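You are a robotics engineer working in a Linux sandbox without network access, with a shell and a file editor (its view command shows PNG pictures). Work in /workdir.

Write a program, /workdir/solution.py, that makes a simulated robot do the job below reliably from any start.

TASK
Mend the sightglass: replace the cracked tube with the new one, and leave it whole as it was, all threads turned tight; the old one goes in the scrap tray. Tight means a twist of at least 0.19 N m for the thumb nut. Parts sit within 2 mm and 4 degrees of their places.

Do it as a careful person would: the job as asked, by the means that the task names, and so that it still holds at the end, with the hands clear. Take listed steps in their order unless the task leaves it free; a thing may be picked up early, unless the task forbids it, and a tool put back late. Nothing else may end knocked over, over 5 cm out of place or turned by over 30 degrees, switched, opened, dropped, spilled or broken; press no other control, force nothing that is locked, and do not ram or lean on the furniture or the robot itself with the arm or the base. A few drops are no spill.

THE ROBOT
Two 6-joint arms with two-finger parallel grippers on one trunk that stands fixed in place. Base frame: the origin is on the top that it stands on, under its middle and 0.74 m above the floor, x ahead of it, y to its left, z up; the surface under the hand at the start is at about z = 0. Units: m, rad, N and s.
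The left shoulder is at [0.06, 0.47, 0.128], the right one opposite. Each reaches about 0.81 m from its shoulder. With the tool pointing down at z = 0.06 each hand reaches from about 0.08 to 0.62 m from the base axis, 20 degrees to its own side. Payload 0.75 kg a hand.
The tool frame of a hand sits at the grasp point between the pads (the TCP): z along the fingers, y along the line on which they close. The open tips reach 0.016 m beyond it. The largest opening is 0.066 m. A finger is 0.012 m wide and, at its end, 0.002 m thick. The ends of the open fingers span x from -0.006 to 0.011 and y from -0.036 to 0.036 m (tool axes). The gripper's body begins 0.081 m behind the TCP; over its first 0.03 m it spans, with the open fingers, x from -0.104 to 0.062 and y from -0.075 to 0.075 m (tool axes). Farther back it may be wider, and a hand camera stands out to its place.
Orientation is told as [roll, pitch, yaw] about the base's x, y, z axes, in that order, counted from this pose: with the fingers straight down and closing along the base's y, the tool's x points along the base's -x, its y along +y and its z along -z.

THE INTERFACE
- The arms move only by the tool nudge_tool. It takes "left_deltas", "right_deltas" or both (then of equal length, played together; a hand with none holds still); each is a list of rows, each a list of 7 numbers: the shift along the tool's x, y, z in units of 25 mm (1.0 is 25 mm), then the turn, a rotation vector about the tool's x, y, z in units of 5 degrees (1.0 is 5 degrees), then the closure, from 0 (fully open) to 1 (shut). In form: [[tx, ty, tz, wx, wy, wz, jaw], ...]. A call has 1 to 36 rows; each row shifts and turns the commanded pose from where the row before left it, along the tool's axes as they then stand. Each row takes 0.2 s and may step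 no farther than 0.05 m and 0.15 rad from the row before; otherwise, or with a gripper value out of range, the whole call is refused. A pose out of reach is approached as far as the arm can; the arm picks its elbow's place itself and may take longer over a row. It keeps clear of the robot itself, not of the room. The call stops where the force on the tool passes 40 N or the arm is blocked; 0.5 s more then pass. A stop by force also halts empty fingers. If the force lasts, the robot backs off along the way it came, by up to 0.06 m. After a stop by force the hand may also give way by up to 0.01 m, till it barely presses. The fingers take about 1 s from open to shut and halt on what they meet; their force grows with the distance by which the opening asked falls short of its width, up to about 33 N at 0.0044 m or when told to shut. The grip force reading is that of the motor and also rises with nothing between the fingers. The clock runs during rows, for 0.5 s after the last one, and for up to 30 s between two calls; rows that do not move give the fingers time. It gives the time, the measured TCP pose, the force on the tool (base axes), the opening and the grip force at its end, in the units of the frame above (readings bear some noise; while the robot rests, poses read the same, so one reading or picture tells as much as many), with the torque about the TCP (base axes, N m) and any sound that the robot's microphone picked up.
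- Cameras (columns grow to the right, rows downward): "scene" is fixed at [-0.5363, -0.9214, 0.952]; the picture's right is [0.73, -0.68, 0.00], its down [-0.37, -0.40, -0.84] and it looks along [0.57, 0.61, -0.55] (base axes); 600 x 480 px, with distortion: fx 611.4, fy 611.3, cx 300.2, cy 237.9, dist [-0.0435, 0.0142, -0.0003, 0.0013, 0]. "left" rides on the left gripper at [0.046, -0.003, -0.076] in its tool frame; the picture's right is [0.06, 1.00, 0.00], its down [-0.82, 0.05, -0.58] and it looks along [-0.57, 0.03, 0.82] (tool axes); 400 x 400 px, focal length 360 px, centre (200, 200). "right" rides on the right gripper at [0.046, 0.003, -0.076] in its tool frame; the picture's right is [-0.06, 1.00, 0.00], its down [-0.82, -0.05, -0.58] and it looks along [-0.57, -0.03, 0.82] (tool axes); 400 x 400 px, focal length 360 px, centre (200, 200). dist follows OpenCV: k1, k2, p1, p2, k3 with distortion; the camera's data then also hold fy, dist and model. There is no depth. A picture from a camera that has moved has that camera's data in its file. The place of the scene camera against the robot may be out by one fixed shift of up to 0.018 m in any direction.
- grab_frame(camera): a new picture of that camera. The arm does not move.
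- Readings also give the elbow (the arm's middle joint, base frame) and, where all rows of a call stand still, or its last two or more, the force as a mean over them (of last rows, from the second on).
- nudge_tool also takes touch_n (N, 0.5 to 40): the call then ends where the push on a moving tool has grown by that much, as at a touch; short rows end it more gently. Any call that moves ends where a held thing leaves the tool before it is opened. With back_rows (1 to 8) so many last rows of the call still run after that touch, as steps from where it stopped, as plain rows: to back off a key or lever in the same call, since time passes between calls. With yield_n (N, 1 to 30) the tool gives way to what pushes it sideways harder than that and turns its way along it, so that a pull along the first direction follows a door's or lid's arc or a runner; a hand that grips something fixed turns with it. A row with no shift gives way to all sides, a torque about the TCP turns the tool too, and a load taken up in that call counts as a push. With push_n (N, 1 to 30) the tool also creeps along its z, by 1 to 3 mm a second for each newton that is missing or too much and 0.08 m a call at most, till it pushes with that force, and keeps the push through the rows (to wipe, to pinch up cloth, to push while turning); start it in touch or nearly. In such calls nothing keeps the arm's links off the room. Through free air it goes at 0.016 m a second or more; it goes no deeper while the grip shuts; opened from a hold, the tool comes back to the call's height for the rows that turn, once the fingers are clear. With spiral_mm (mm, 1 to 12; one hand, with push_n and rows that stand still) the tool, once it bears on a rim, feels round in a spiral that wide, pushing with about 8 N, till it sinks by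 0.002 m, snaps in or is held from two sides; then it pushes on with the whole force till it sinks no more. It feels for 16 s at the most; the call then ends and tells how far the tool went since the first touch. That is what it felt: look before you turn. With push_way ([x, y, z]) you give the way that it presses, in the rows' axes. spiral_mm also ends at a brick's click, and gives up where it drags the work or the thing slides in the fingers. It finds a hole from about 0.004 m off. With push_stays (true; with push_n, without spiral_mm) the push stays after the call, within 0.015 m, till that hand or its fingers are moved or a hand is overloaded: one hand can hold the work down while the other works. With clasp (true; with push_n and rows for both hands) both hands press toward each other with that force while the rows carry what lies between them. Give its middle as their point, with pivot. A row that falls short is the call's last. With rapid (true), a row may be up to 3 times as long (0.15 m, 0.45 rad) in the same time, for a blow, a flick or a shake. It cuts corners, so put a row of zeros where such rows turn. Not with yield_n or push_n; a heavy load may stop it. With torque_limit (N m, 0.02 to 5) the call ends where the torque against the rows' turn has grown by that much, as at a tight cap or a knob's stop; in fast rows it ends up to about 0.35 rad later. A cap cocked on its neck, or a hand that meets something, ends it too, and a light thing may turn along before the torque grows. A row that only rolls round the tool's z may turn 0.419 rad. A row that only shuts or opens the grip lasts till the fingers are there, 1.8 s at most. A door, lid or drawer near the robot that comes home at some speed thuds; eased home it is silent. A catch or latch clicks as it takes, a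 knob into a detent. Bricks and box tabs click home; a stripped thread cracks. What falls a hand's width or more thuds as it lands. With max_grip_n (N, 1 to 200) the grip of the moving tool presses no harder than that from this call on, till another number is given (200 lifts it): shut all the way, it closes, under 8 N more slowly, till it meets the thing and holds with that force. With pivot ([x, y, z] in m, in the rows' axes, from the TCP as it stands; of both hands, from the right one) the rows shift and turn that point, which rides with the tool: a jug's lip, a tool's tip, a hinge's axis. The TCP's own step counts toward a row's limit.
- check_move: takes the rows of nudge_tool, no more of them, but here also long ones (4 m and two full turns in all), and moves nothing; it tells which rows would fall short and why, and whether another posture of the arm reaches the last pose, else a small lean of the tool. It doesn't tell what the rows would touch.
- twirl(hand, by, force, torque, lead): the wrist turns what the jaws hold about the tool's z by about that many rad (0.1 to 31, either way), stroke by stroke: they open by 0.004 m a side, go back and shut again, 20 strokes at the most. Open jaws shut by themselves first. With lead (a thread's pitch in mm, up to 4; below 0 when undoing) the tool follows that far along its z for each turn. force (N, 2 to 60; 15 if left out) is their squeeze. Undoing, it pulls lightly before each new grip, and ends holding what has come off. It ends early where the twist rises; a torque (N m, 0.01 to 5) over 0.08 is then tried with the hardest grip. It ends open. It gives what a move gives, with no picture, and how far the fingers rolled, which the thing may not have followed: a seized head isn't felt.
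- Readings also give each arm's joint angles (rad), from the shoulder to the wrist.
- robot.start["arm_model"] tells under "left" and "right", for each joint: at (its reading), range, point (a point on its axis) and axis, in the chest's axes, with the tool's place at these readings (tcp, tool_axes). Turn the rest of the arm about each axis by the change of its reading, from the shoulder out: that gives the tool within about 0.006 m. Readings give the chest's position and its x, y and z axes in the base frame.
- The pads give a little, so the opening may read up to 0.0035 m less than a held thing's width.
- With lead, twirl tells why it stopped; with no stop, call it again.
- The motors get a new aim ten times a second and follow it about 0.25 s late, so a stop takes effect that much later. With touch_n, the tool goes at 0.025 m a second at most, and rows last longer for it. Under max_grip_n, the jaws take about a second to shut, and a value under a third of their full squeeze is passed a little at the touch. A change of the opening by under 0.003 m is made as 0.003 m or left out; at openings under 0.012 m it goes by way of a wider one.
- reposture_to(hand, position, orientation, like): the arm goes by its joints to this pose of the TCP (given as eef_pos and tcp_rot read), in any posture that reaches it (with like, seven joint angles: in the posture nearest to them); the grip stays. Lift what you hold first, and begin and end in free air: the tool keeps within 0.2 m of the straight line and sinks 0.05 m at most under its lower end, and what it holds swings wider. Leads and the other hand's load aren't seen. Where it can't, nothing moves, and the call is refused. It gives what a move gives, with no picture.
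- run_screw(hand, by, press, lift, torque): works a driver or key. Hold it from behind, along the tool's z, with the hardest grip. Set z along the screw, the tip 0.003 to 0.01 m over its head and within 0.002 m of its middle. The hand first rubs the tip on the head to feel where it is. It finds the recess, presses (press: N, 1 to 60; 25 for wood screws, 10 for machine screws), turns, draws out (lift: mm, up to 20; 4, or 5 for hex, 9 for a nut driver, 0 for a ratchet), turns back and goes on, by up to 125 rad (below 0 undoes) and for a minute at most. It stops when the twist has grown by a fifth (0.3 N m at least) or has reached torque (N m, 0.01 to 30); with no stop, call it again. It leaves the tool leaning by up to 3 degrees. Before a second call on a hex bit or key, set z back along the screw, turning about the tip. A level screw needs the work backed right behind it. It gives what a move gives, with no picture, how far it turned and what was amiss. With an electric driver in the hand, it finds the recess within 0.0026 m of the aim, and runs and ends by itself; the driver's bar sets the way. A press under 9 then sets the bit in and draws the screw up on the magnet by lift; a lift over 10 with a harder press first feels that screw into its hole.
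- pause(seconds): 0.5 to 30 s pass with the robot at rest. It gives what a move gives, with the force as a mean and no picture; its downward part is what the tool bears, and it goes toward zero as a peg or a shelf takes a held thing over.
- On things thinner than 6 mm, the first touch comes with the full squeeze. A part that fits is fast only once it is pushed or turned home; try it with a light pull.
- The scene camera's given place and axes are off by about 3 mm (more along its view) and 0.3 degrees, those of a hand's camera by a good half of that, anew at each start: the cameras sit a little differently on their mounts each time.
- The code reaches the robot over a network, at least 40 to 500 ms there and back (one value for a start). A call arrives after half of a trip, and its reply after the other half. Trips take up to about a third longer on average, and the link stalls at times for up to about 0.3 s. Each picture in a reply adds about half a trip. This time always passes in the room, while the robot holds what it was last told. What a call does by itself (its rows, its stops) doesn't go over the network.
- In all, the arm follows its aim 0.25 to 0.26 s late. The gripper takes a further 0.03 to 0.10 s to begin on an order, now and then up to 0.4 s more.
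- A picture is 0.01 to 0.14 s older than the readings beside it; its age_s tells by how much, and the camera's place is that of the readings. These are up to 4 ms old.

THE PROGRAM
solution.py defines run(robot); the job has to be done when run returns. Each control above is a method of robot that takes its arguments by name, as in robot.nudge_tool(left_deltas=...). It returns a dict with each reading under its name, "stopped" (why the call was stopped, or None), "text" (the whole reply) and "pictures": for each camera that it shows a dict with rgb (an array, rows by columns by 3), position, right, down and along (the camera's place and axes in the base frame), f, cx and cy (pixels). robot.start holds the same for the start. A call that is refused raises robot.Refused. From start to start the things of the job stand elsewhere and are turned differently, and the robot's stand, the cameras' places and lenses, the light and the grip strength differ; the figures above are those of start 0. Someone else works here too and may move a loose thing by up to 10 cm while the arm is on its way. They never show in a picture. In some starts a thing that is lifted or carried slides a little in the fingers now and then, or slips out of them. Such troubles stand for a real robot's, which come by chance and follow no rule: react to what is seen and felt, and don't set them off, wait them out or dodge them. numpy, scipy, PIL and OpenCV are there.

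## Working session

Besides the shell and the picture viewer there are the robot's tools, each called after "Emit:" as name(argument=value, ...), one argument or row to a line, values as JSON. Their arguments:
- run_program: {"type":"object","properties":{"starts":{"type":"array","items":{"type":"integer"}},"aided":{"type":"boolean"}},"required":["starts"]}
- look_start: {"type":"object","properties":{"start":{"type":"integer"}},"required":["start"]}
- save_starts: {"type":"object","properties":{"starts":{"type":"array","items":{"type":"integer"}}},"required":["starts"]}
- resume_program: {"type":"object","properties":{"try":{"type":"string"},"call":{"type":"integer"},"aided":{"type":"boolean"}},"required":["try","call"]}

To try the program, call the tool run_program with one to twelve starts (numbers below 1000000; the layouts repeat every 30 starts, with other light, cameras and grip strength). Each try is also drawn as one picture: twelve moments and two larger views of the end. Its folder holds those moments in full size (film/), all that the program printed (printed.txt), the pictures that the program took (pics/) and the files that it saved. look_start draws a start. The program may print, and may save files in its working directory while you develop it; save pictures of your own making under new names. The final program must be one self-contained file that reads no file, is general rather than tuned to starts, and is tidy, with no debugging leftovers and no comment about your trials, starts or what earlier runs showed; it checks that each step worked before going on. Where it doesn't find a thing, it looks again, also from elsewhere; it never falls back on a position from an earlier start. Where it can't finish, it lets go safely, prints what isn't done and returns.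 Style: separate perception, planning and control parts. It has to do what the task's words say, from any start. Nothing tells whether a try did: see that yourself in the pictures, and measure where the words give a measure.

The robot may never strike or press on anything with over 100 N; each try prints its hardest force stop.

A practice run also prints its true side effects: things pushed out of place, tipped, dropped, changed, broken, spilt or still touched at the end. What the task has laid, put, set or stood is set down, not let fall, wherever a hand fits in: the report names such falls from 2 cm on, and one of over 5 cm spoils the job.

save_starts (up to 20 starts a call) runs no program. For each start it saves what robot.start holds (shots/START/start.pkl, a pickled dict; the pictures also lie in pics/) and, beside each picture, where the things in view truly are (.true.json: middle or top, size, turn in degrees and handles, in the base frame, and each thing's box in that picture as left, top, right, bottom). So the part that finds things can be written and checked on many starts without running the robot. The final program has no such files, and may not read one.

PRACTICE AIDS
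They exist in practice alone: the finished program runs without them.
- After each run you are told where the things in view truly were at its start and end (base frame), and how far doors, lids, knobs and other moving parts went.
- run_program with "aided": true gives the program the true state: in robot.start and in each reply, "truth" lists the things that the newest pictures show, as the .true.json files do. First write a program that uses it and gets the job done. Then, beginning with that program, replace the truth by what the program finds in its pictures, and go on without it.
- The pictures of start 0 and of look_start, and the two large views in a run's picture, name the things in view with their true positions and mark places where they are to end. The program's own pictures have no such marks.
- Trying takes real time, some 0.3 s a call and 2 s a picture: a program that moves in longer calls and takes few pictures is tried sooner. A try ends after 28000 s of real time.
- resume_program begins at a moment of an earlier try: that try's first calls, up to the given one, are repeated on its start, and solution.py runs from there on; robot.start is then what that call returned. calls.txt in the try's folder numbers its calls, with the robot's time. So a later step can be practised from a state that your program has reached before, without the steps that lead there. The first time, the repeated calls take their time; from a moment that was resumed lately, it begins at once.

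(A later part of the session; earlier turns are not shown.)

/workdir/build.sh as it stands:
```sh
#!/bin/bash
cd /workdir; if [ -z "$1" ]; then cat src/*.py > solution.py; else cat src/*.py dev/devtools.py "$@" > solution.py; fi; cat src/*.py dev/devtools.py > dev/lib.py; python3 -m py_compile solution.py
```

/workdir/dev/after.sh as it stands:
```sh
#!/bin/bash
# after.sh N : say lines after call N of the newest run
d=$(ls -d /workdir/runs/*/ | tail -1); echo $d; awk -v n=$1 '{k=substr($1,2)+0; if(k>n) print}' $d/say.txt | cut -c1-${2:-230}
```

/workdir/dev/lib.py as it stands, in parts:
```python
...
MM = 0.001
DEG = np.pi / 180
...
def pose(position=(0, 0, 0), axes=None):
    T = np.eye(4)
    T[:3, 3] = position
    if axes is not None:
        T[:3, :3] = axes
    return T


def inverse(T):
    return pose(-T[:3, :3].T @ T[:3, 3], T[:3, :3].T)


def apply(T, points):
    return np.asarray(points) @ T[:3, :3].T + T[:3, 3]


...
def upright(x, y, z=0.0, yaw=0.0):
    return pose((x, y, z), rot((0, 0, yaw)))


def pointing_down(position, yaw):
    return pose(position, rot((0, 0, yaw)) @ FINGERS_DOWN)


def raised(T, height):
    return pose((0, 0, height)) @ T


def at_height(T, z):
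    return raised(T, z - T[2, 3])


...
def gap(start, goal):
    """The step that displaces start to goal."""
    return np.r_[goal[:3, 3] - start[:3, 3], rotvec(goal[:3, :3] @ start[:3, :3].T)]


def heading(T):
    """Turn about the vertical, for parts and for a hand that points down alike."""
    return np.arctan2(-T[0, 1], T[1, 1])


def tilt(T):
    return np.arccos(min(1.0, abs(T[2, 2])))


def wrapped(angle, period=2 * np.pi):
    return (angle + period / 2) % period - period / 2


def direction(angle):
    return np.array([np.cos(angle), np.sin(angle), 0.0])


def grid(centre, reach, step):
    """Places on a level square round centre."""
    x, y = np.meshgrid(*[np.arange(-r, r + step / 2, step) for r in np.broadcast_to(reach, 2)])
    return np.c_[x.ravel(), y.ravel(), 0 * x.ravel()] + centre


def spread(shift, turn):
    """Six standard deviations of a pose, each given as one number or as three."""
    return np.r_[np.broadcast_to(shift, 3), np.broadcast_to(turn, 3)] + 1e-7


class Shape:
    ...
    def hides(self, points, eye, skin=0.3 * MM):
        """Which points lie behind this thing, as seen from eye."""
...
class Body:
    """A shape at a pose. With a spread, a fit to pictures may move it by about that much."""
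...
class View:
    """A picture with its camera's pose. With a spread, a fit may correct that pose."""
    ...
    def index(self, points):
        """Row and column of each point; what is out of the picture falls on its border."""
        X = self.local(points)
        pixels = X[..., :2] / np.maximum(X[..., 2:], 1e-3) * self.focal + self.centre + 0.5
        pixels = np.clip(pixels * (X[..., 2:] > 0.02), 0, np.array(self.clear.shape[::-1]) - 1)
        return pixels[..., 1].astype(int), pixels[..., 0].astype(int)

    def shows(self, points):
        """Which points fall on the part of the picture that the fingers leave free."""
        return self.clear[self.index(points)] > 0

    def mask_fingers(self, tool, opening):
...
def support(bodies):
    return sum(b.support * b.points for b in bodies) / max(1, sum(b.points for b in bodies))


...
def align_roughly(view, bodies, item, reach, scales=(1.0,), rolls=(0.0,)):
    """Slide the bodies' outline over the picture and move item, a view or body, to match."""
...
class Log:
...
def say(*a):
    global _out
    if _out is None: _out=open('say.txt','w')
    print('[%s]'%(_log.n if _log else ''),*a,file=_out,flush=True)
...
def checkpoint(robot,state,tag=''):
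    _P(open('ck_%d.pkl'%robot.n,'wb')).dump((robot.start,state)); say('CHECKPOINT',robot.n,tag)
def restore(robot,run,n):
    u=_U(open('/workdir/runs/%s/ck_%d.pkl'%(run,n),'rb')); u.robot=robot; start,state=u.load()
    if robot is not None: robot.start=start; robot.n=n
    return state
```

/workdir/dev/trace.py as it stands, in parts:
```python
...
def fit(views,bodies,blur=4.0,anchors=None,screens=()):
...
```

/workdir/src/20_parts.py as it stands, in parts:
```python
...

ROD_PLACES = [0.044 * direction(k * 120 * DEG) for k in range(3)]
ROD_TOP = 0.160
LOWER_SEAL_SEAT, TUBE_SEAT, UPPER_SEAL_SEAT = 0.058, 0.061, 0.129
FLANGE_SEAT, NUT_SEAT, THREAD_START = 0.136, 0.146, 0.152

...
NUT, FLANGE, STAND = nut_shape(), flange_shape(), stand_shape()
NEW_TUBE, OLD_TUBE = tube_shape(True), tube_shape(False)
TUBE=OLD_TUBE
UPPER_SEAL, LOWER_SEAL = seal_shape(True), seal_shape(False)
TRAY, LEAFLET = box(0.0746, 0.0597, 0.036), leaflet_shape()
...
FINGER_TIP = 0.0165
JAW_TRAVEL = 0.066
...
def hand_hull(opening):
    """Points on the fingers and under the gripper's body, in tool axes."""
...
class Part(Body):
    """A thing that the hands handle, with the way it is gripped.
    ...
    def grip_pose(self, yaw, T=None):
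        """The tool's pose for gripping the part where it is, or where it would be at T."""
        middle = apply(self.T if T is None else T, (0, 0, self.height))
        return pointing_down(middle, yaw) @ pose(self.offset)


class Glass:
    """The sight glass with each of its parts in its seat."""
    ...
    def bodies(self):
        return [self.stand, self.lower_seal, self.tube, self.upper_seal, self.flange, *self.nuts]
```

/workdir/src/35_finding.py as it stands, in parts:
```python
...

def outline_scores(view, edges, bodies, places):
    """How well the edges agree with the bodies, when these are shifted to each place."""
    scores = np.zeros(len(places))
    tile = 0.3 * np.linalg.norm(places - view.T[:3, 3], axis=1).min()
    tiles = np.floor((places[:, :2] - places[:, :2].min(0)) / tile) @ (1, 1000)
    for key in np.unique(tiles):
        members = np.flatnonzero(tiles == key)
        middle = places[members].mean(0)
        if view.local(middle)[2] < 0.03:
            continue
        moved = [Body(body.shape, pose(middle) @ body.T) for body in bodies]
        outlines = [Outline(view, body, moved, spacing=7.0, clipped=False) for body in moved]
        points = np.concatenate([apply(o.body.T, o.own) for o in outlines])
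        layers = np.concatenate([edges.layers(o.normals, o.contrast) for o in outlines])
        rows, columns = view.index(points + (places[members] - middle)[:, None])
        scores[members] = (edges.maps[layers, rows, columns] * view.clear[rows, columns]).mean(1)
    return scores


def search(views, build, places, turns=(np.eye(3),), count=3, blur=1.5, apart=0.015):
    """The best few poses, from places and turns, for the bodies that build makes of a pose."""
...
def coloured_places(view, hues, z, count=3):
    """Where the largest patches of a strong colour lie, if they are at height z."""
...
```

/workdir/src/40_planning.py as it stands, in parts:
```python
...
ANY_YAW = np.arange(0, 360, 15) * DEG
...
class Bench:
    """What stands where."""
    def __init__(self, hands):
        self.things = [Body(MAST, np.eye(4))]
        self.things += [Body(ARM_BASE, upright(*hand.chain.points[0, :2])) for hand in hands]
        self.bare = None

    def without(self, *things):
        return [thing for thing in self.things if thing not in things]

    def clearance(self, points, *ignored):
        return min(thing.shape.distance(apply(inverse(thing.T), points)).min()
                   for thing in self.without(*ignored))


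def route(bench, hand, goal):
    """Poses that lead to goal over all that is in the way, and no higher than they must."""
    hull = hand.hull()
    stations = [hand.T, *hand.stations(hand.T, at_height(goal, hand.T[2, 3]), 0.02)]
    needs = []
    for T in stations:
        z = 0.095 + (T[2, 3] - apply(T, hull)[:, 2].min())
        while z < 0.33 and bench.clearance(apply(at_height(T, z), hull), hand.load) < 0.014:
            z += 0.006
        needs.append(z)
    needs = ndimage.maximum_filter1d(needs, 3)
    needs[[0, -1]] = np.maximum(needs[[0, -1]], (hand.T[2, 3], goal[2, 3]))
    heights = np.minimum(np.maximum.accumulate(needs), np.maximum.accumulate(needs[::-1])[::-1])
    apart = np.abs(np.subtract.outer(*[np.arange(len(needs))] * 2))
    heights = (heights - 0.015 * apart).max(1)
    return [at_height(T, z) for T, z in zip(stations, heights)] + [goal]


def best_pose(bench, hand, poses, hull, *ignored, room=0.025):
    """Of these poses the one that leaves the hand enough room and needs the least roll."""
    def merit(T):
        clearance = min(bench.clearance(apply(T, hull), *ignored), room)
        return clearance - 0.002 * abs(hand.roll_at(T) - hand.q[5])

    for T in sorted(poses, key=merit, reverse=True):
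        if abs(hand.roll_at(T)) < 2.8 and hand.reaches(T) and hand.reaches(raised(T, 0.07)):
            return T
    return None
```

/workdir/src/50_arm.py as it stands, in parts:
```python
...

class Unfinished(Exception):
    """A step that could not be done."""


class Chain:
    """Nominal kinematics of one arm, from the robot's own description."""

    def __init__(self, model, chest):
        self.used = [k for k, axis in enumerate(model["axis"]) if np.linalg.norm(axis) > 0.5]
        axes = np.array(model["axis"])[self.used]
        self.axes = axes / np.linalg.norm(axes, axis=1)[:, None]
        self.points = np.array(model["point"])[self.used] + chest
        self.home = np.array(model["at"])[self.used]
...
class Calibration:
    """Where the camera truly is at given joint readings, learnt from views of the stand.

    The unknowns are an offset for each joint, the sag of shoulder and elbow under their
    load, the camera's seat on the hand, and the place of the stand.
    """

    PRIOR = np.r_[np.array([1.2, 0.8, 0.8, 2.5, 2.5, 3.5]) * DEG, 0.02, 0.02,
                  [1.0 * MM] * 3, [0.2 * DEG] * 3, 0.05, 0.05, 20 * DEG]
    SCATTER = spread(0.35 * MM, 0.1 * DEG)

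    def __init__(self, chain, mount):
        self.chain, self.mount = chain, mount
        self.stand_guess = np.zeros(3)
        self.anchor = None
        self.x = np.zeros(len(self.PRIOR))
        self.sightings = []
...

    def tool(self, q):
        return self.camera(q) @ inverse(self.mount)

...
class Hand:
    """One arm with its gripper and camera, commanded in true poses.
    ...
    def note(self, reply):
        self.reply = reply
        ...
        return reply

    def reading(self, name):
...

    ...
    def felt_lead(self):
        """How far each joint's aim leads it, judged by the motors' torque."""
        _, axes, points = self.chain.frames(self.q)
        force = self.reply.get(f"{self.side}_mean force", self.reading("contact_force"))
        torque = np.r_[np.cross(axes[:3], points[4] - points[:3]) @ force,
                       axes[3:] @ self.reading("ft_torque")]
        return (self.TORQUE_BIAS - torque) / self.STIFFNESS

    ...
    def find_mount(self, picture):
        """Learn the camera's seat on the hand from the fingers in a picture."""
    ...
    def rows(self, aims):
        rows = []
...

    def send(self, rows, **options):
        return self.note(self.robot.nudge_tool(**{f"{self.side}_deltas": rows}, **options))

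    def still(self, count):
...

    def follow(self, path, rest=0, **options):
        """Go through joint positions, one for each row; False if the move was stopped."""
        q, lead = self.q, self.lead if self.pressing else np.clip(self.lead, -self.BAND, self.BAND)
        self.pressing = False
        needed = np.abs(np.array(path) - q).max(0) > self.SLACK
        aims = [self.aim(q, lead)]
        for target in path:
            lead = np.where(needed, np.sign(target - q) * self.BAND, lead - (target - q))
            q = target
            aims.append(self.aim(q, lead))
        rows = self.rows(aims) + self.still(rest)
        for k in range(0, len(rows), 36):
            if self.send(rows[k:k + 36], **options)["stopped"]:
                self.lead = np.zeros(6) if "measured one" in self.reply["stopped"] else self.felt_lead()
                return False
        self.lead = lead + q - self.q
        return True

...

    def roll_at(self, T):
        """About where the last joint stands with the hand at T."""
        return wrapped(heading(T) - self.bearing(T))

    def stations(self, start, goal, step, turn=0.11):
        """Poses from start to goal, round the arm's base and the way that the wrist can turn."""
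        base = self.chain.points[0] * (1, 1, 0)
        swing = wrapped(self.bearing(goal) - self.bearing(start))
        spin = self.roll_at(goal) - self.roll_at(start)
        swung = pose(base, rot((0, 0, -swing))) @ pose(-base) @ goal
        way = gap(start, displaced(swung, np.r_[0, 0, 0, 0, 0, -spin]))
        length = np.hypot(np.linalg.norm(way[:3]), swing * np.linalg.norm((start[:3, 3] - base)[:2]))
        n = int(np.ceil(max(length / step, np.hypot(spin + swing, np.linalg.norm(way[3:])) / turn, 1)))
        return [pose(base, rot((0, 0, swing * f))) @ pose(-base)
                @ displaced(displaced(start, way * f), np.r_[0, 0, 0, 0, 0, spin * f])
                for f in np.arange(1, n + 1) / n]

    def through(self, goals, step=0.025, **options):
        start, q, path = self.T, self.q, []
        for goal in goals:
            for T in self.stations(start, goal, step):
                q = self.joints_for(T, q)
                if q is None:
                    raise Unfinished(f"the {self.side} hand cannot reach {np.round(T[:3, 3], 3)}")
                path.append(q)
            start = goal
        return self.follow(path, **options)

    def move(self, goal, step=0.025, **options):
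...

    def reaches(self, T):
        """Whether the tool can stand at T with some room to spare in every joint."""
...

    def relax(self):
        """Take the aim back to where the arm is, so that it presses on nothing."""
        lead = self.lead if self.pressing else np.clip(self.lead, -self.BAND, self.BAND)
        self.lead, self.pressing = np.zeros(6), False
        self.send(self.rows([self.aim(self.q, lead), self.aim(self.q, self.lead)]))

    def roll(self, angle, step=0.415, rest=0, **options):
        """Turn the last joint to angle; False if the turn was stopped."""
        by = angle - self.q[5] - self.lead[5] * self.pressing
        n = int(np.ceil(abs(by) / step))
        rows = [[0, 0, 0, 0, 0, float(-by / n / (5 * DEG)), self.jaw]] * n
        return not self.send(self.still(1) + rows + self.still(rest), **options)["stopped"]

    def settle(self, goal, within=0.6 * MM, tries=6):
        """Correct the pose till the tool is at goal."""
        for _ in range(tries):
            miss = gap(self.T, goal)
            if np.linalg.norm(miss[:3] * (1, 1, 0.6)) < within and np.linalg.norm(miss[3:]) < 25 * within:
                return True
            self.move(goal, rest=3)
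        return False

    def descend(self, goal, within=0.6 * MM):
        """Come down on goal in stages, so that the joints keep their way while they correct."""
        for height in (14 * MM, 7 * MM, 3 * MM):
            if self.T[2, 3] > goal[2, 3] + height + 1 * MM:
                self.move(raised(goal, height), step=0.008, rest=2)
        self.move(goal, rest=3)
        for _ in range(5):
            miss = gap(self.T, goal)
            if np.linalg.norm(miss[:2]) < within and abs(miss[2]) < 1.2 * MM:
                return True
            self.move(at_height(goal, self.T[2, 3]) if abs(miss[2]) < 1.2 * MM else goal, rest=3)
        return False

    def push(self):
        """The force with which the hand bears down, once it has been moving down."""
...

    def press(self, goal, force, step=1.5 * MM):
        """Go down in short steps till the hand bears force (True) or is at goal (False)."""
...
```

```bash
cd /workdir && python3 - <<'E'
p='/workdir/src/20_parts.py'; s=open(p).read()
s=s.replace('TUBE=OLD_TUBE\n','')
open(p,'w').write(s)

p='/workdir/src/50_arm.py'; s=open(p).read()
s=s.replace('''class Unfinished(Exception):
    """A step that could not be done."""


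''','')
s=s.replace('0.05, 0.05, 20 * DEG]','0.012, 0.012, 1.5 * DEG]')
s=s.replace('''    def tool(self, q):''','''    def roll_offset(self):
        return self.x[5] * self.PRIOR[5]

    def tool(self, q):''')
s=s.replace("return wrapped(heading(T) - self.bearing(T))","return wrapped(heading(T) - self.bearing(T) - self.calibration.roll_offset())")
s=s.replace('''            if self.send(rows[k:k + 36], **options)["stopped"]:
                self.lead = np.zeros(6) if "measured one" in self.reply["stopped"] else self.felt_lead()
                return False
''','''            if not self.send(rows[k:k + 36], **options):
                return False
''')
s=s.replace('''        return self.note(self.robot.nudge_tool(**{f"{self.side}_deltas": rows}, **options))
''','''        """Play rows; False if they were stopped or fell short."""
        reply = self.note(self.robot.nudge_tool(**{f"{self.side}_deltas": rows}, **options))
        done = not reply["stopped"] and "out of reach" not in reply["text"]
        if not done:
            self.lead, self.pressing = self.felt_lead(), False
        if self.load and self.opening < self.load.width / 3:
            self.load = None
            raise Dropped
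        return done
''')
s=s.replace('''self.still(rest), **options)["stopped"]''','''self.still(rest), **options)''').replace("return not self.send(self.still(1)","return self.send(self.still(1)")
s=s.replace("by = angle - self.q[5] - self.lead[5] * self.pressing","by = angle - self.q[5]")
s=s.replace('''    def relax(self):''','''    def keeps_clear(self, T):
        """Whether the robot would let the tool go down to T without meeting itself."""
        above = [at_height(end, max(0.2, T[2, 3])) for end in (self.T, T)]
        poses = [self.T, *self.stations(*above, 0.1, 0.7), raised(T, -4 * MM)]
        return "short" not in self.robot.check_move(**{f"{self.side}_deltas": self.rows(poses)})["text"]

    def relax(self):''')
s=s.replace('''class Chain:''','''class Dropped(Exception):
    """The hand has lost what it held."""


class Chain:''')
a=s.index('    def settle('); b=s.index('    def descend(')
s=s[:a]+s[b:]
open(p,'w').write(s)

p='/workdir/src/40_planning.py'; s=open(p).read()
s=s.replace('''        if abs(hand.roll_at(T)) < 2.8 and hand.reaches(T) and hand.reaches(raised(T, 0.07)):
            return T
    return None
''','''        if abs(hand.roll_at(T)) < 2.7 and hand.reaches(raised(T, 0.07)) and hand.keeps_clear(T):
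            return T
    raise Unfinished(f"the {hand.side} hand cannot get to {np.round(poses[0][:3, 3], 3)}")


def parking_spot(bench, hands, part, near):
    """A bare place close to near, where each of the hands can put the part down and take it."""
    hull = part.shape.hull()
    places = TABLE[bench.bare_within > np.hypot(*hull[:, :2].T).max() + 0.012]
    for room in (0.05, 0.025):
        for place in sorted(places, key=lambda place: np.linalg.norm(place[:2] - near[:2])):
            spot = pose(place)
            if not all(0.2 < hand.radius(spot) < 0.53 for hand in hands):
                continue
            if bench.clearance(hull + place, part) < room:
                continue
            free = [bench.clearance(apply(part.grip_pose(yaw, spot), hand_hull(JAW_TRAVEL)), part)
                    > 0.015 for yaw in ANY_YAW[::2]]
            if np.mean(free) > 10 * room:
                return spot
    raise Unfinished(f"there is no free place for the {part.name}")
''')
s=s.replace("self.bare = None","self.bare_within = None")
s=s.replace("hand.stations(hand.T, at_height(goal, hand.T[2, 3]), 0.02)]","hand.stations(hand.T, at_height(goal, hand.T[2, 3]), 0.022, 0.13)]")
open(p,'w').write(s)

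p='/workdir/src/50_arm.py'; s=open(p).read()
s=s.replace('''    def roll_at(self''','''    def radius(self, T):
        return np.linalg.norm(T[:2, 3] - self.chain.points[0, :2])

    def roll_at(self''')
s=s.replace("swing * np.linalg.norm((start[:3, 3] - base)[:2]))","swing * self.radius(start))")
s=s.replace("for T in self.stations(start, goal, step):","for T in self.stations(start, goal, step, 0.131):")
s=s.replace("step, turn=0.11):","step, turn):")
open(p,'w').write(s)

p='/workdir/src/35_finding.py'; s=open(p).read()
s=s.replace('''def outline_scores''','''TABLE_CELLS = (61, 101)
TABLE = grid((0.15, 0.1, 0), (0.3, 0.5), 0.01)
SURE = 0.5


def outline_scores''')
s+='''

def bare_table(views, things, centre):
    """For each place of TABLE, how far round it some view shows nothing but plain table."""
    bare = np.zeros(len(TABLE), bool)
    for view in views:
        seen, at = view.shows(TABLE), view.index(TABLE)
        for thing in things:
            back = inverse(thing.T)
            seen &= ~thing.shape.hides(apply(back, TABLE + (0, 0, MM)), apply(back, view.T[:3, 3]))
        sample = seen & (np.linalg.norm(TABLE - centre, axis=1) < 0.3)
        if sample.sum() > 50:
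            colour = cv2.GaussianBlur(view.tone, (0, 0), 1.0)[at]
            ratio = colour / np.median(colour[sample], axis=0)
            edge = np.sqrt((view.gx ** 2 + view.gy ** 2).mean(2))[at]
            bare |= seen & (abs(ratio.mean(1) - 1) < 0.15) & (np.ptp(ratio, axis=1) < 0.05) & (edge < 3)
    bare = ndimage.median_filter(bare.reshape(TABLE_CELLS[::-1]), 3)
    return 0.01 * ndimage.distance_transform_edt(np.pad(bare, 1))[1:-1, 1:-1].ravel()


def find_standing(views, shape, places, screens, count=3):
    """Bodies of this shape that stand upright at one of the places, the surest first."""
    def build(T):
        return [Body(shape, T)]

    found = []
    for _, T in search(views, build, places, count=count, blur=1.2, apart=0.02):
        body = Body(shape, T, spread((3 * MM, 3 * MM, 1.5 * MM), (0.2 * DEG, 0.2 * DEG, 0)))
        fit(views, [body], 3.0, screens=screens)
        if shape is FLANGE:
            turns = [body.T[:3, :3] @ turn for turn in yaws(-60, 60, 2)]
            body.T = search(views, build, body.T[None, :3, 3], turns, count=1, blur=1.0)[0][1]
            body.spread[5] = 3 * DEG
            fit(views, [body], 2.0, screens=screens)
        if body.points > 25:
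            found.append(body)
    return sorted(found, key=lambda body: -body.support)
'''
open(p,'w').write(s)
E
cat > src/60_skills.py <<'E'


# --------------------------------------------------------------------------------------
# Control: what a hand can do with the parts
# --------------------------------------------------------------------------------------

class Worker:
    """A hand at the bench."""

    STROKE = 2.85
    NUT_GRIP = 0.1885
    TIGHT = 0.38
    NUDGES = np.array([(0, 0), (0, 0), (1, 0), (-1, 0), (0, 1), (0, -1), (1, 1), (-1, -1), (1, -1), (-1, 1)])

    def __init__(self, hand, bench):
        self.hand, self.bench = hand, bench

    # ---- getting about

    def travel(self, goal):
        if not self.hand.through(route(self.bench, self.hand, goal), rest=2):
            raise Unfinished(f"the {self.hand.side} hand was stopped on its way")

    def withdraw(self):
        self.travel(pointing_down(self.hand.chain.points[0] * (1, 1, 0) + (0.17, 0, 0.33), 0))

    def best_grip(self, part, yaws, T=None, ignored=()):
        poses = [part.grip_pose(yaw, T) for yaw in yaws]
        return best_pose(self.bench, self.hand, poses, hand_hull(part.opening), part, *ignored)

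    # ---- looking

    def calibrate(self, bodies_at, looks):
        """Look at the stand from several sides, to learn where the hand truly is."""
        hand, calibration = self.hand, self.hand.calibration
        for turn, z, back in looks:
            stand, first = calibration.stand(), not calibration.sightings
            yaw = hand.bearing(stand) + turn
            self.travel(pointing_down(stand[:3, 3] + (0, 0, z) - back * direction(yaw), yaw))
            view = hand.view(spread=spread(0.015, 4 * DEG) if first else spread(0.004, 1.5 * DEG))
            bodies, expected = bodies_at(stand), view.T
            if first:
                align_roughly(view, bodies, view, 90, np.linspace(0.88, 1.12, 7), np.linspace(-0.12, 0.12, 7))
            else:
                align_roughly(view, bodies, view, 20)
            fit([view], bodies, 5.0, {view: expected})
            if support(bodies) > SURE:
                calibration.add(hand.q, view)
            elif first:
                return False
        return len(calibration.sightings) > len(looks) / 2

    def sight(self, glass, loose=(), picture=None):
        """Fit the glass to a picture; gives the shift from the bench's frame to the hand's.

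        The parts named as loose may sit a little off their seats, and are moved to fit.
        """
        view = self.hand.view(picture, spread(0.7 * MM, 0.15 * DEG))
        expected, bodies = view.T, glass.bodies()
        for part in loose:
            part.spread = spread((1.5 * MM, 1.5 * MM, 1.0 * MM), (0.5 * DEG, 0.5 * DEG, 0))
        fit([view], bodies, 5.0, screens=[self.hand.load] if self.hand.load else [])
        for part in loose:
            part.spread = None
        return expected @ inverse(view.T)

    def see_hold(self):
        """Find how the load sits in the fingers; gives the picture."""
        hand, part = self.hand, self.hand.load
        picture = hand.picture()
        view = View(picture, hand.calibration.mount)
        view.mask_fingers(np.eye(4), hand.opening)
        spin = 3 * DEG if part.shape is FLANGE else 0
        slid = Body(part.shape, part.hold, spread((4 * MM, 1 * MM, 4 * MM), (1 * DEG, 8 * DEG, spin)))
        fit([view], [slid], 8.0)
        firm = Body(part.shape, part.hold, spread((1 * MM, 1 * MM, 0.8 * MM), (0.4 * DEG, 0.4 * DEG, spin)))
        fit([view], [firm], 5.0)
        part.hold = slid.T if slid.support > firm.support + 0.03 else firm.T
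        return picture

    def locate(self, part, reach):
        """Look for a part on the table within reach of where it was last seen."""
        places = grid(part.T[:3, 3] * (1, 1, 0), reach, 2 * MM)
        others = self.bench.without(part)
        for body in find_standing([self.hand.view()], part.shape, places, others):
            if body.support > SURE and self.bench.clearance(body.T[None, :3, 3], part) > 0.005:
                part.T = body.T
                return True
        return False

    # ---- taking and putting

    def grasp(self, part, grip):
        """Come down on a part and shut the jaws; False if they do not hold it."""
        hand = self.hand
        hand.grip(part.opening)
        hand.descend(grip)
        if abs(hand.grip(0) - part.width) > 3 * MM:
            hand.grip(part.opening)
            hand.move(raised(hand.T, 0.05), step=0.01)
            return False
        part.hold = inverse(hand.T) @ part.T
        part.hold[1, 3] -= apply(part.hold, (0, 0, part.height - FINGER_TIP))[1] + part.offset[1]
        hand.load = part
        return True

    def take_from_table(self, part):
        hand = self.hand
        for _ in range(6):
            yaws = heading(part.T) + np.arange(3) * 120 * DEG if part.shape is FLANGE else ANY_YAW
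            grip = self.best_grip(part, yaws)
            hand.jaw = 0.0
            self.travel(raised(grip, 0.07))
            before = part.T
            if not self.locate(part, 0.11):
                raise Unfinished(f"the {part.name} is not to be found")
            if np.linalg.norm(part.T[:2, 3] - before[:2, 3]) < 0.01:
                yaw = heading(grip)
                if part.shape is FLANGE:
                    yaw += wrapped(heading(part.T) - yaw, 120 * DEG)
                if self.grasp(part, part.grip_pose(yaw)):
                    hand.move(raised(hand.T, 0.015), step=0.005)
                    return
        raise Unfinished(f"the {part.name} could not be taken")

    def draw_out(self, height):
        """Lift the load straight up, as long as it comes easily."""
        hand, start = self.hand, self.hand.T
        for z in np.arange(3, height / MM + 3, 3.5) * MM:
            hand.move(raised(start, z), rest=2)
            if hand.push() < -20:
                hand.pressing = True
                hand.relax()
                return False
        return True

    def take_from_glass(self, glass, part, yaws, depth):
        """Lift a part off the glass, where it is held by depth of overlap."""
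        hand = self.hand
        for _ in range(3):
            grip = self.best_grip(part, yaws, ignored=[glass.tube, glass.upper_seal])
            hand.jaw = 0.0
            self.travel(raised(grip, 0.06))
            shift = self.sight(glass, [part])
            part.T = shift @ part.T
            if self.grasp(part, part.grip_pose(heading(grip))):
                if self.draw_out(depth):
                    glass.remove(part)
                    return
                self.release()
        raise Unfinished(f"the {part.name} does not come off")

    def release(self):
        hand, part = self.hand, self.hand.load
        hand.relax()
        part.T, hand.load = hand.T @ part.hold, None
        hand.grip(part.opening)
        hand.move(raised(hand.T, 0.035), step=0.007)

    def holding_at(self, seat, yaw=None):
        """The tool's pose that has the load upright at seat, turned to yaw if it is round."""
        tool = inverse(self.hand.load.hold)
        turn = heading(seat) if yaw is None else yaw - heading(tool)
        return upright(*seat[:3, 3], turn) @ tool

    def set_down(self, spot, ignored=()):
        hand, part = self.hand, self.hand.load
        grip = self.best_grip(part, ANY_YAW, spot, ignored)
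        self.travel(raised(grip, 0.04))
        self.see_hold()
        goal = self.holding_at(spot, heading(grip))
        hand.descend(raised(goal, 5 * MM), within=2 * MM)
        if not hand.press(raised(goal, -8 * MM), 4):
            raise Unfinished(f"the {part.name} meets no support")
        self.release()
        part.T = upright(*part.T[:2, 3], spot[2, 3], heading(part.T))

    def insert(self, glass, seat_of, yaws, depth, force, loose=(), above=0.012, within=2.5 * MM):
        """Put the load into the seat that seat_of gives; it first meets it depth higher up."""
        hand, part = self.hand, self.hand.load
        grip = self.best_grip(part, yaws, seat_of(), [glass.tube, glass.upper_seal, glass.flange])
        self.travel(raised(grip, depth + above))
        for nudge in self.NUDGES:
            seat = self.sight(glass, loose, self.see_hold()) @ seat_of()
            seat[:2, 3] += nudge * 1.3 * MM
            yaw = heading(grip)
            if part.shape is FLANGE:
                turn = heading(self.holding_at(seat)) - yaw
                yaw += wrapped(turn, 120 * DEG)
            goal = self.holding_at(seat, yaw)
            hand.descend(raised(goal, depth + 3 * MM))
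            hand.press(raised(goal, -3 * MM), force)
            if hand.T[2, 3] < goal[2, 3] + within:
                return goal
            hand.move(raised(goal, depth + 0.012), step=0.004, rest=2)
        raise Unfinished(f"the {part.name} does not go into its seat")

    # ---- threads

    def centre_on(self, place):
        hand = self.hand
        goal = pointing_down(place, heading(hand.T))
        if np.linalg.norm(gap(hand.T, goal)[:3] * (1, 1, 0.8)) > 1.3 * MM or tilt(hand.T) > DEG:
            hand.move(goal, rest=2)
            hand.relax()

    def swing_back(self, nut, place, angle):
        """Let go of a nut and roll the hand back to angle."""
        self.hand.jaw = 1 - nut.opening / JAW_TRAVEL
        self.hand.roll(angle)
        self.centre_on(place)

    def reach_nut(self, glass, nut, roll):
        """Bring the open fingers round a nut on its rod; gives the place of the TCP."""
        hand = self.hand
        grip = at_height(nut.grip_pose(hand.bearing(nut.T) + roll), self.NUT_GRIP)
        hand.jaw = 1 - nut.opening / JAW_TRAVEL
        self.travel(raised(grip, 0.03))
        place = apply(self.sight(glass), grip[:3, 3])
        hand.descend(pointing_down(place, heading(grip)), within=MM)
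        hand.relax()
        return place

    def unscrew(self, glass, nut):
        hand = self.hand
        place, turned = self.reach_nut(glass, nut, 0.0), 0.0
        for _ in range(12):
            self.swing_back(nut, place, -self.STROKE)
            hand.jaw, before = 1.0, hand.q[5]
            hand.roll(self.STROKE)
            if abs(hand.opening - nut.width) > 3 * MM:
                break
            turned += hand.q[5] - before
            if turned > 6.2 * 2 * np.pi:
                nut.hold = inverse(hand.T) @ pose(place + (0, 0, THREAD_START - self.NUT_GRIP))
                if self.draw_out(ROD_TOP - THREAD_START + 3 * MM):
                    hand.load = nut
                    glass.remove(nut)
                    return
        raise Unfinished("a thumb nut does not come off")

    def twist(self):
        """Turn a gripped nut on in small steps; True once it resists enough."""
        hand, felt = self.hand, [0.0]
        while hand.q[5] > -2.95 and (len(felt) < 8 or felt[-1] > 0.15) and len(felt) < 24:
            hand.send([[0, 0, 0, 0, 0, 0.055 / (5 * DEG), 1.0]] + hand.still(1))
            felt.append(hand.reading("ft_torque")[2])
            if np.mean(felt[-2:]) > self.TIGHT - 0.02:
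                return True
        return False

    def screw(self, nut, place):
        """Turn a nut down till it is tight; gives the number of turns."""
        hand, turned = self.hand, 0.0
        for _ in range(14):
            self.swing_back(nut, place, self.STROKE)
            hand.jaw, before = 1.0, hand.q[5]
            step = 0.415 if turned < 4.2 * 2 * np.pi else 0.2
            tight = not hand.roll(-self.STROKE, step, torque_limit=0.15) and self.twist()
            turned += before - hand.q[5]
            if tight:
                return turned / (2 * np.pi)
        raise Unfinished("a thumb nut does not come tight")

    def leave_nut(self, nut):
        hand = self.hand
        hand.send([[0, 0, 0, 0, 0, -0.03 / (5 * DEG), 1.0]])
        hand.grip(nut.opening)
        hand.move(raised(hand.T, 0.03), step=0.007)
E
cat > src/70_job.py <<'E'


# --------------------------------------------------------------------------------------
# The job
# --------------------------------------------------------------------------------------

class Job:
    NEAR_LOOKS = [(0.6, 0.29, 0.05), (1.4, 0.25, 0.035), (0.6, 0.22, 0.02),
                  (-0.3, 0.27, 0.045), (-1.2, 0.24, 0.03), (0.0, 0.215, 0.015)]

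    def __init__(self, robot):
        self.robot = robot
        hands = Hand(robot, "left"), Hand(robot, "right")
        self.bench = Bench(hands)
        self.left, self.right = (Worker(hand, self.bench) for hand in hands)
        self.scene_pose = None

    def steps(self):
        return [self.survey, self.take_nuts_off, self.take_flange_off, self.take_seal_off,
                self.take_tube_out, self.put_tube_in, self.put_seal_on, self.put_flange_on,
                self.put_nuts_on, self.scrap_tube]

    def scene(self):
        return View(self.robot.grab_frame(camera="scene")["pictures"]["scene"], self.scene_pose)

    def survey(self):
        hand, bench = self.left.hand, self.bench
        scene = View(self.robot.start["pictures"]["scene"])
        places = np.concatenate([grid(p, 0.05, 0.004) for p in coloured_places(scene, (18, 48), 0.1)])
        stand = search([scene], lambda T: Glass(T).bodies(), places, yaws(0, 360, 5))[0][1]
        self.leaflet = Body(LEAFLET, search([scene], lambda T: [Body(LEAFLET, T)], grid((0.45, 0.2, 0), (0.2, 0.4), 0.008),
                                            yaws(-150, -29, 4), blur=2.0)[0][1])
        self.tray = Body(TRAY, search([scene], lambda T: [Body(TRAY, T)], grid(coloured_places(scene, (-20, 15), 0.02)[0], 0.06, 0.004),
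                                      yaws(0, 180, 6))[0][1])
        bench.things += [self.leaflet, self.tray]
        for worker in (self.left, self.right):
            worker.hand.find_mount(self.robot.start["pictures"][worker.hand.side])
        if self.right.hand.T[1, 3] > -0.35:
            self.right.withdraw()
        hand.calibration.stand_guess = np.r_[stand[:2, 3], heading(stand)]
        if not self.left.calibrate(lambda T: Glass(T).bodies(), self.NEAR_LOOKS):
            raise Unfinished("the sight glass is not to be found")
        hand.calibration.anchor = hand.calibration.stand()
        self.glass = Glass(hand.calibration.anchor)
        change = self.glass.stand.T @ inverse(stand)
        for item in (scene, self.leaflet, self.tray):
            item.T = change @ item.T
        self.scene_pose = scene.T
        bench.things += self.glass.bodies()
        views = []
        base = hand.chain.points[0] * (1, 1, 0)
        for bearing in np.array([-125, -70, -15]) * DEG:
            self.left.travel(pointing_down(base + 0.13 * direction(bearing) + (0, 0, 0.31), bearing))
            views.append(hand.view())
        tube = find_standing(views, NEW_TUBE, grid((0.15, 0.25, 0), (0.3, 0.35), 0.003), bench.things)[0]
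        self.new_tube = Part("new tube", NEW_TUBE, tube.T)
        bench.things.append(self.new_tube)
        bench.bare_within = bare_table([scene, self.scene(), *views], bench.things, stand[:3, 3])

    def park(self, hands=None, near=None):
        hand = self.left.hand
        if near is None:
            near = hand.chain.points[0] + 0.25 * direction(hand.bearing(self.glass.stand.T))
        self.left.set_down(parking_spot(self.bench, hands or [hand], hand.load, near))

    def take_nuts_off(self):
        for nut in self.glass.nuts:
            self.left.unscrew(self.glass, nut)
            self.park()

    def take_flange_off(self):
        glass = self.glass
        self.left.take_from_glass(glass, glass.flange, glass.rod_yaws, 0.021)
        self.park()

    def take_seal_off(self):
        glass = self.glass
        self.left.take_from_glass(glass, glass.upper_seal, ANY_YAW, 0.01)
        self.park()

    def take_tube_out(self):
        glass = self.glass
        self.old_tube = glass.tube
        self.left.take_from_glass(glass, glass.tube, glass.rod_yaws, 0.014)
        self.park([self.left.hand, self.right.hand], self.tray.T[:3, 3])

    def put_tube_in(self):
        glass, left = self.glass, self.left
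        left.take_from_table(self.new_tube)
        left.insert(glass, lambda: at_height(glass.lower_seal.T, TUBE_SEAT), glass.rod_yaws, 0.008, 10,
                    [glass.lower_seal], above=0.04)
        left.release()
        glass.tube = self.new_tube
        glass.add(glass.tube)

    def put_seal_on(self):
        glass, left = self.glass, self.left
        left.take_from_table(glass.upper_seal)
        left.insert(glass, lambda: pose(apply(glass.tube.T, (0, 0, UPPER_SEAL_SEAT - TUBE_SEAT))), ANY_YAW, 0.008, 5,
                    [glass.tube], above=0.025, within=3.5 * MM)
        left.release()
        glass.add(glass.upper_seal)

    def put_flange_on(self):
        glass, left = self.glass, self.left
        left.take_from_table(glass.flange)
        left.insert(glass, lambda: raised(glass.stand.T, FLANGE_SEAT), glass.rod_yaws, 0.019, 10)
        left.release()
        glass.flange.T = raised(glass.stand.T, FLANGE_SEAT)
        glass.add(glass.flange)

    def put_nuts_on(self):
        glass, left = self.glass, self.left
        for k, nut in enumerate(glass.nuts):
            left.take_from_table(nut)
            goal = left.insert(glass, lambda: glass.on_rod(k, THREAD_START), ANY_YAW, 0.008, 9)
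            place = at_height(goal @ nut.hold, left.NUT_GRIP)[:3, 3]
            left.hand.relax()
            left.hand.load = None
            left.screw(nut, place)
            left.leave_nut(nut)
            nut.T = glass.on_rod(k, NUT_SEAT)
            glass.add(nut)

    def scrap_tube(self):
        pass
E
python3 - <<'E'
p='/workdir/src/20_parts.py'; s=open(p).read()
s=s.replace('''* 120 * DEG

    def on_rod''','''* 120 * DEG
        self.seated = [self.lower_seal, self.tube, self.upper_seal, self.flange, *self.nuts]

    def on_rod''')
s=s.replace('''        return [self.stand, self.lower_seal, self.tube, self.upper_seal, self.flange, *self.nuts]
''','''        return [self.stand, *self.seated]

    def remove(self, part):
        self.seated.remove(part)

    def add(self, part):
        self.seated.append(part)
''')
open(p,'w').write(s)
E
cat >> dev/trace.py <<'E'
def _wrap(cls,name,fmt=None):
    f=getattr(cls,name)
    def g(self,*a,**k):
        r=f(self,*a,**k)
        if _log is not None:
            h=self if isinstance(self,Hand) else self.hand
            part=[x.name for x in a if isinstance(x,Part)]
            goal=[x for x in a if isinstance(x,np.ndarray) and x.shape==(4,4)]
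            say(name,part or '', r if isinstance(r,(bool,float,np.bool_)) else '','t%.0f'%h.reply['t'],'p',h.T[:3,3]*1e3,'yaw%.0f'%(heading(h.T)/DEG),('miss %s'%(gap(goal[0],h.T)*np.r_[[1e3]*3,[1/DEG]*3])) if goal and cls is Hand else '','w%.1f'%(h.opening*1e3),'Fz%.0f'%h.reading('contact_force')[2],'Tz%.2f'%h.reading('ft_torque')[2],tr(h.load or (a[0] if a and isinstance(a[0],Part) else None),h))
        return r
    setattr(cls,name,g)
def tr(part,h):
    if part is None or not _log.truth: return ''
    c=(h.T@part.hold if h.load is part else part.T)[:3,3]; nm=part.name.replace('upper ','rubber ').replace('lower ','rubber ')
    L=[t for t in _log.truth if t['name']==nm and 'centre' in t]
    if not L: return ''
    t=min(L,key=lambda t:np.linalg.norm(t['centre']-c)); return 'TRUE %s foot %s tilt %s'%(t['centre'][:2],t['foot_top_z'][0],t['tilt'])
for n in ('descend','press'): _wrap(Hand,n)
for n in ('grasp','draw_out','release','twist','screw','unscrew','locate','insert','set_down'): _wrap(Worker,n)
def drive(robot,resume=None,until=99):
    global _log
    robot=_log=Log(robot)
    if resume: job,k0=restore(robot,*resume)
    else: job,k0=Job(robot),0
    for k,step in enumerate(job.steps()):
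        if k0<=k<=until:
            say('=====',step.__name__); step(); checkpoint(robot,(job,k+1),step.__name__)
    return job
E
echo "def run(robot): drive(robot)" > /tmp/r.py; ./build.sh dev/trace.py /tmp/r.py
```

```text
(no output)
```

Emit:
run_program(
  starts=[2],
  aided=true,
)

```text
start 2: the program crashed; ended at 8 s after 1 calls; force stops 0; side effects: none; picture: runs/027_start2/film.png
truly, at the start (base frame, m): new tube middle [0.177, 0.252, 0.038], turned 138.0 degrees; top flange middle [0.17, 0.11, 0.152], turned -90.0 degrees; thumb nut middle [0.214, 0.11, 0.164], turned -90.0 degrees; thumb nut middle [0.148, 0.148, 0.164], turned -90.0 degrees; thumb nut middle [0.148, 0.072, 0.164], turned -90.0 degrees; cracked tube middle [0.17, 0.11, 0.099], turned -90.0 degrees; scrap tray top [0.119, -0.193, 0.004], turned -103.0 degrees; leaflet middle [0.454, 0.189, 0.133], turned -87.0 degrees
truly, at the end (base frame, m): new tube middle [0.177, 0.252, 0.038], turned 138.0 degrees; top flange middle [0.17, 0.11, 0.152], turned -90.0 degrees; thumb nut middle [0.214, 0.11, 0.164], turned -90.0 degrees; thumb nut middle [0.148, 0.148, 0.164], turned -90.0 degrees; thumb nut middle [0.148, 0.072, 0.164], turned -90.0 degrees; scrap tray top [0.119, -0.193, 0.004], turned -103.0 degrees; can bell middle [-0.1, 0.09, 0.015], turned -77.0 degrees; leaflet middle [0.454, 0.189, 0.133], turned -87.0 degrees; scrap tray middle [0.119, -0.193, 0.02], turned -103.0 degrees
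Traceback (most recent call last):
  File "solution.py", line 1618, in run
    def run(robot): drive(robot)
                    ~~~~~^^^^^^^
  File "solution.py", line 1616, in drive
    say('=====',step.__name__); step(); checkpoint(robot,(job,k+1),step.__name__)
                                ~~~~^^
  File "solution.py", line 1409, in survey
    if not self.left.calibrate(lambda T: Glass(T).bodies(), self.NEAR_LOOKS):
           ~~~~~~~~~~~~~~~~~~~^^^^^^^^^^^^^^^^^^^^^^^^^^^^^^^^^^^^^^^^^^^^^^
  File "solution.py", line 1138, in calibrate
    self.travel(pointing_down(stand[:3, 3] + (0, 0, z) - back * direction(yaw), yaw))
    ~~~~~~~~~~~^^^^^^^^^^^^^^^^^^^^^^^^^^^^^^^^^^^^^^^^^^^^^^^^^^^^^^^^^^^^^^^^^^^^^^
  File "solution.py", line 1120, in travel
    if not self.hand.through(route(self.bench, self.hand, goal), rest=2):
           ~~~~~~~~~~~~~~~~~^^^^^^^^^^^^^^^^^^^^^^^^^^^^^^^^^^^^^^^^^^^^
  File "solution.py", line 1038, in through
    return self.follow(path, **options)
           ~~~~~~~~~~~^^^^^^^^^^^^^^^^^
  File "solution.py", line 1001, in follow
    if not self.send(rows[k:k + 36], **options):
           ~~~~~~~~~^^^^^^^^^^^^^^^^^^^^^^^^^^^
  File "solution.py", line 1586, in _traced_send
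    e=[x for x in extra(r) if x.strip() and not x.startswith('stopped in row')]
                  ~~~~~^^^
  File "solution.py", line 1531, in extra
    def extra(r): return [l for l in r['text'].split('\n') if not l.startswith(('left_','right_','t:','chest','left joints','right joints'))]
                                     ~^^^^^^^^
TypeError: 'bool' object is not subscriptable
```

```bash
cd /workdir; dev/after.sh 12 260 | sed 's/thumb_n/n/g' | tail -n 90
```

```text
/workdir/runs/027_start2/
```

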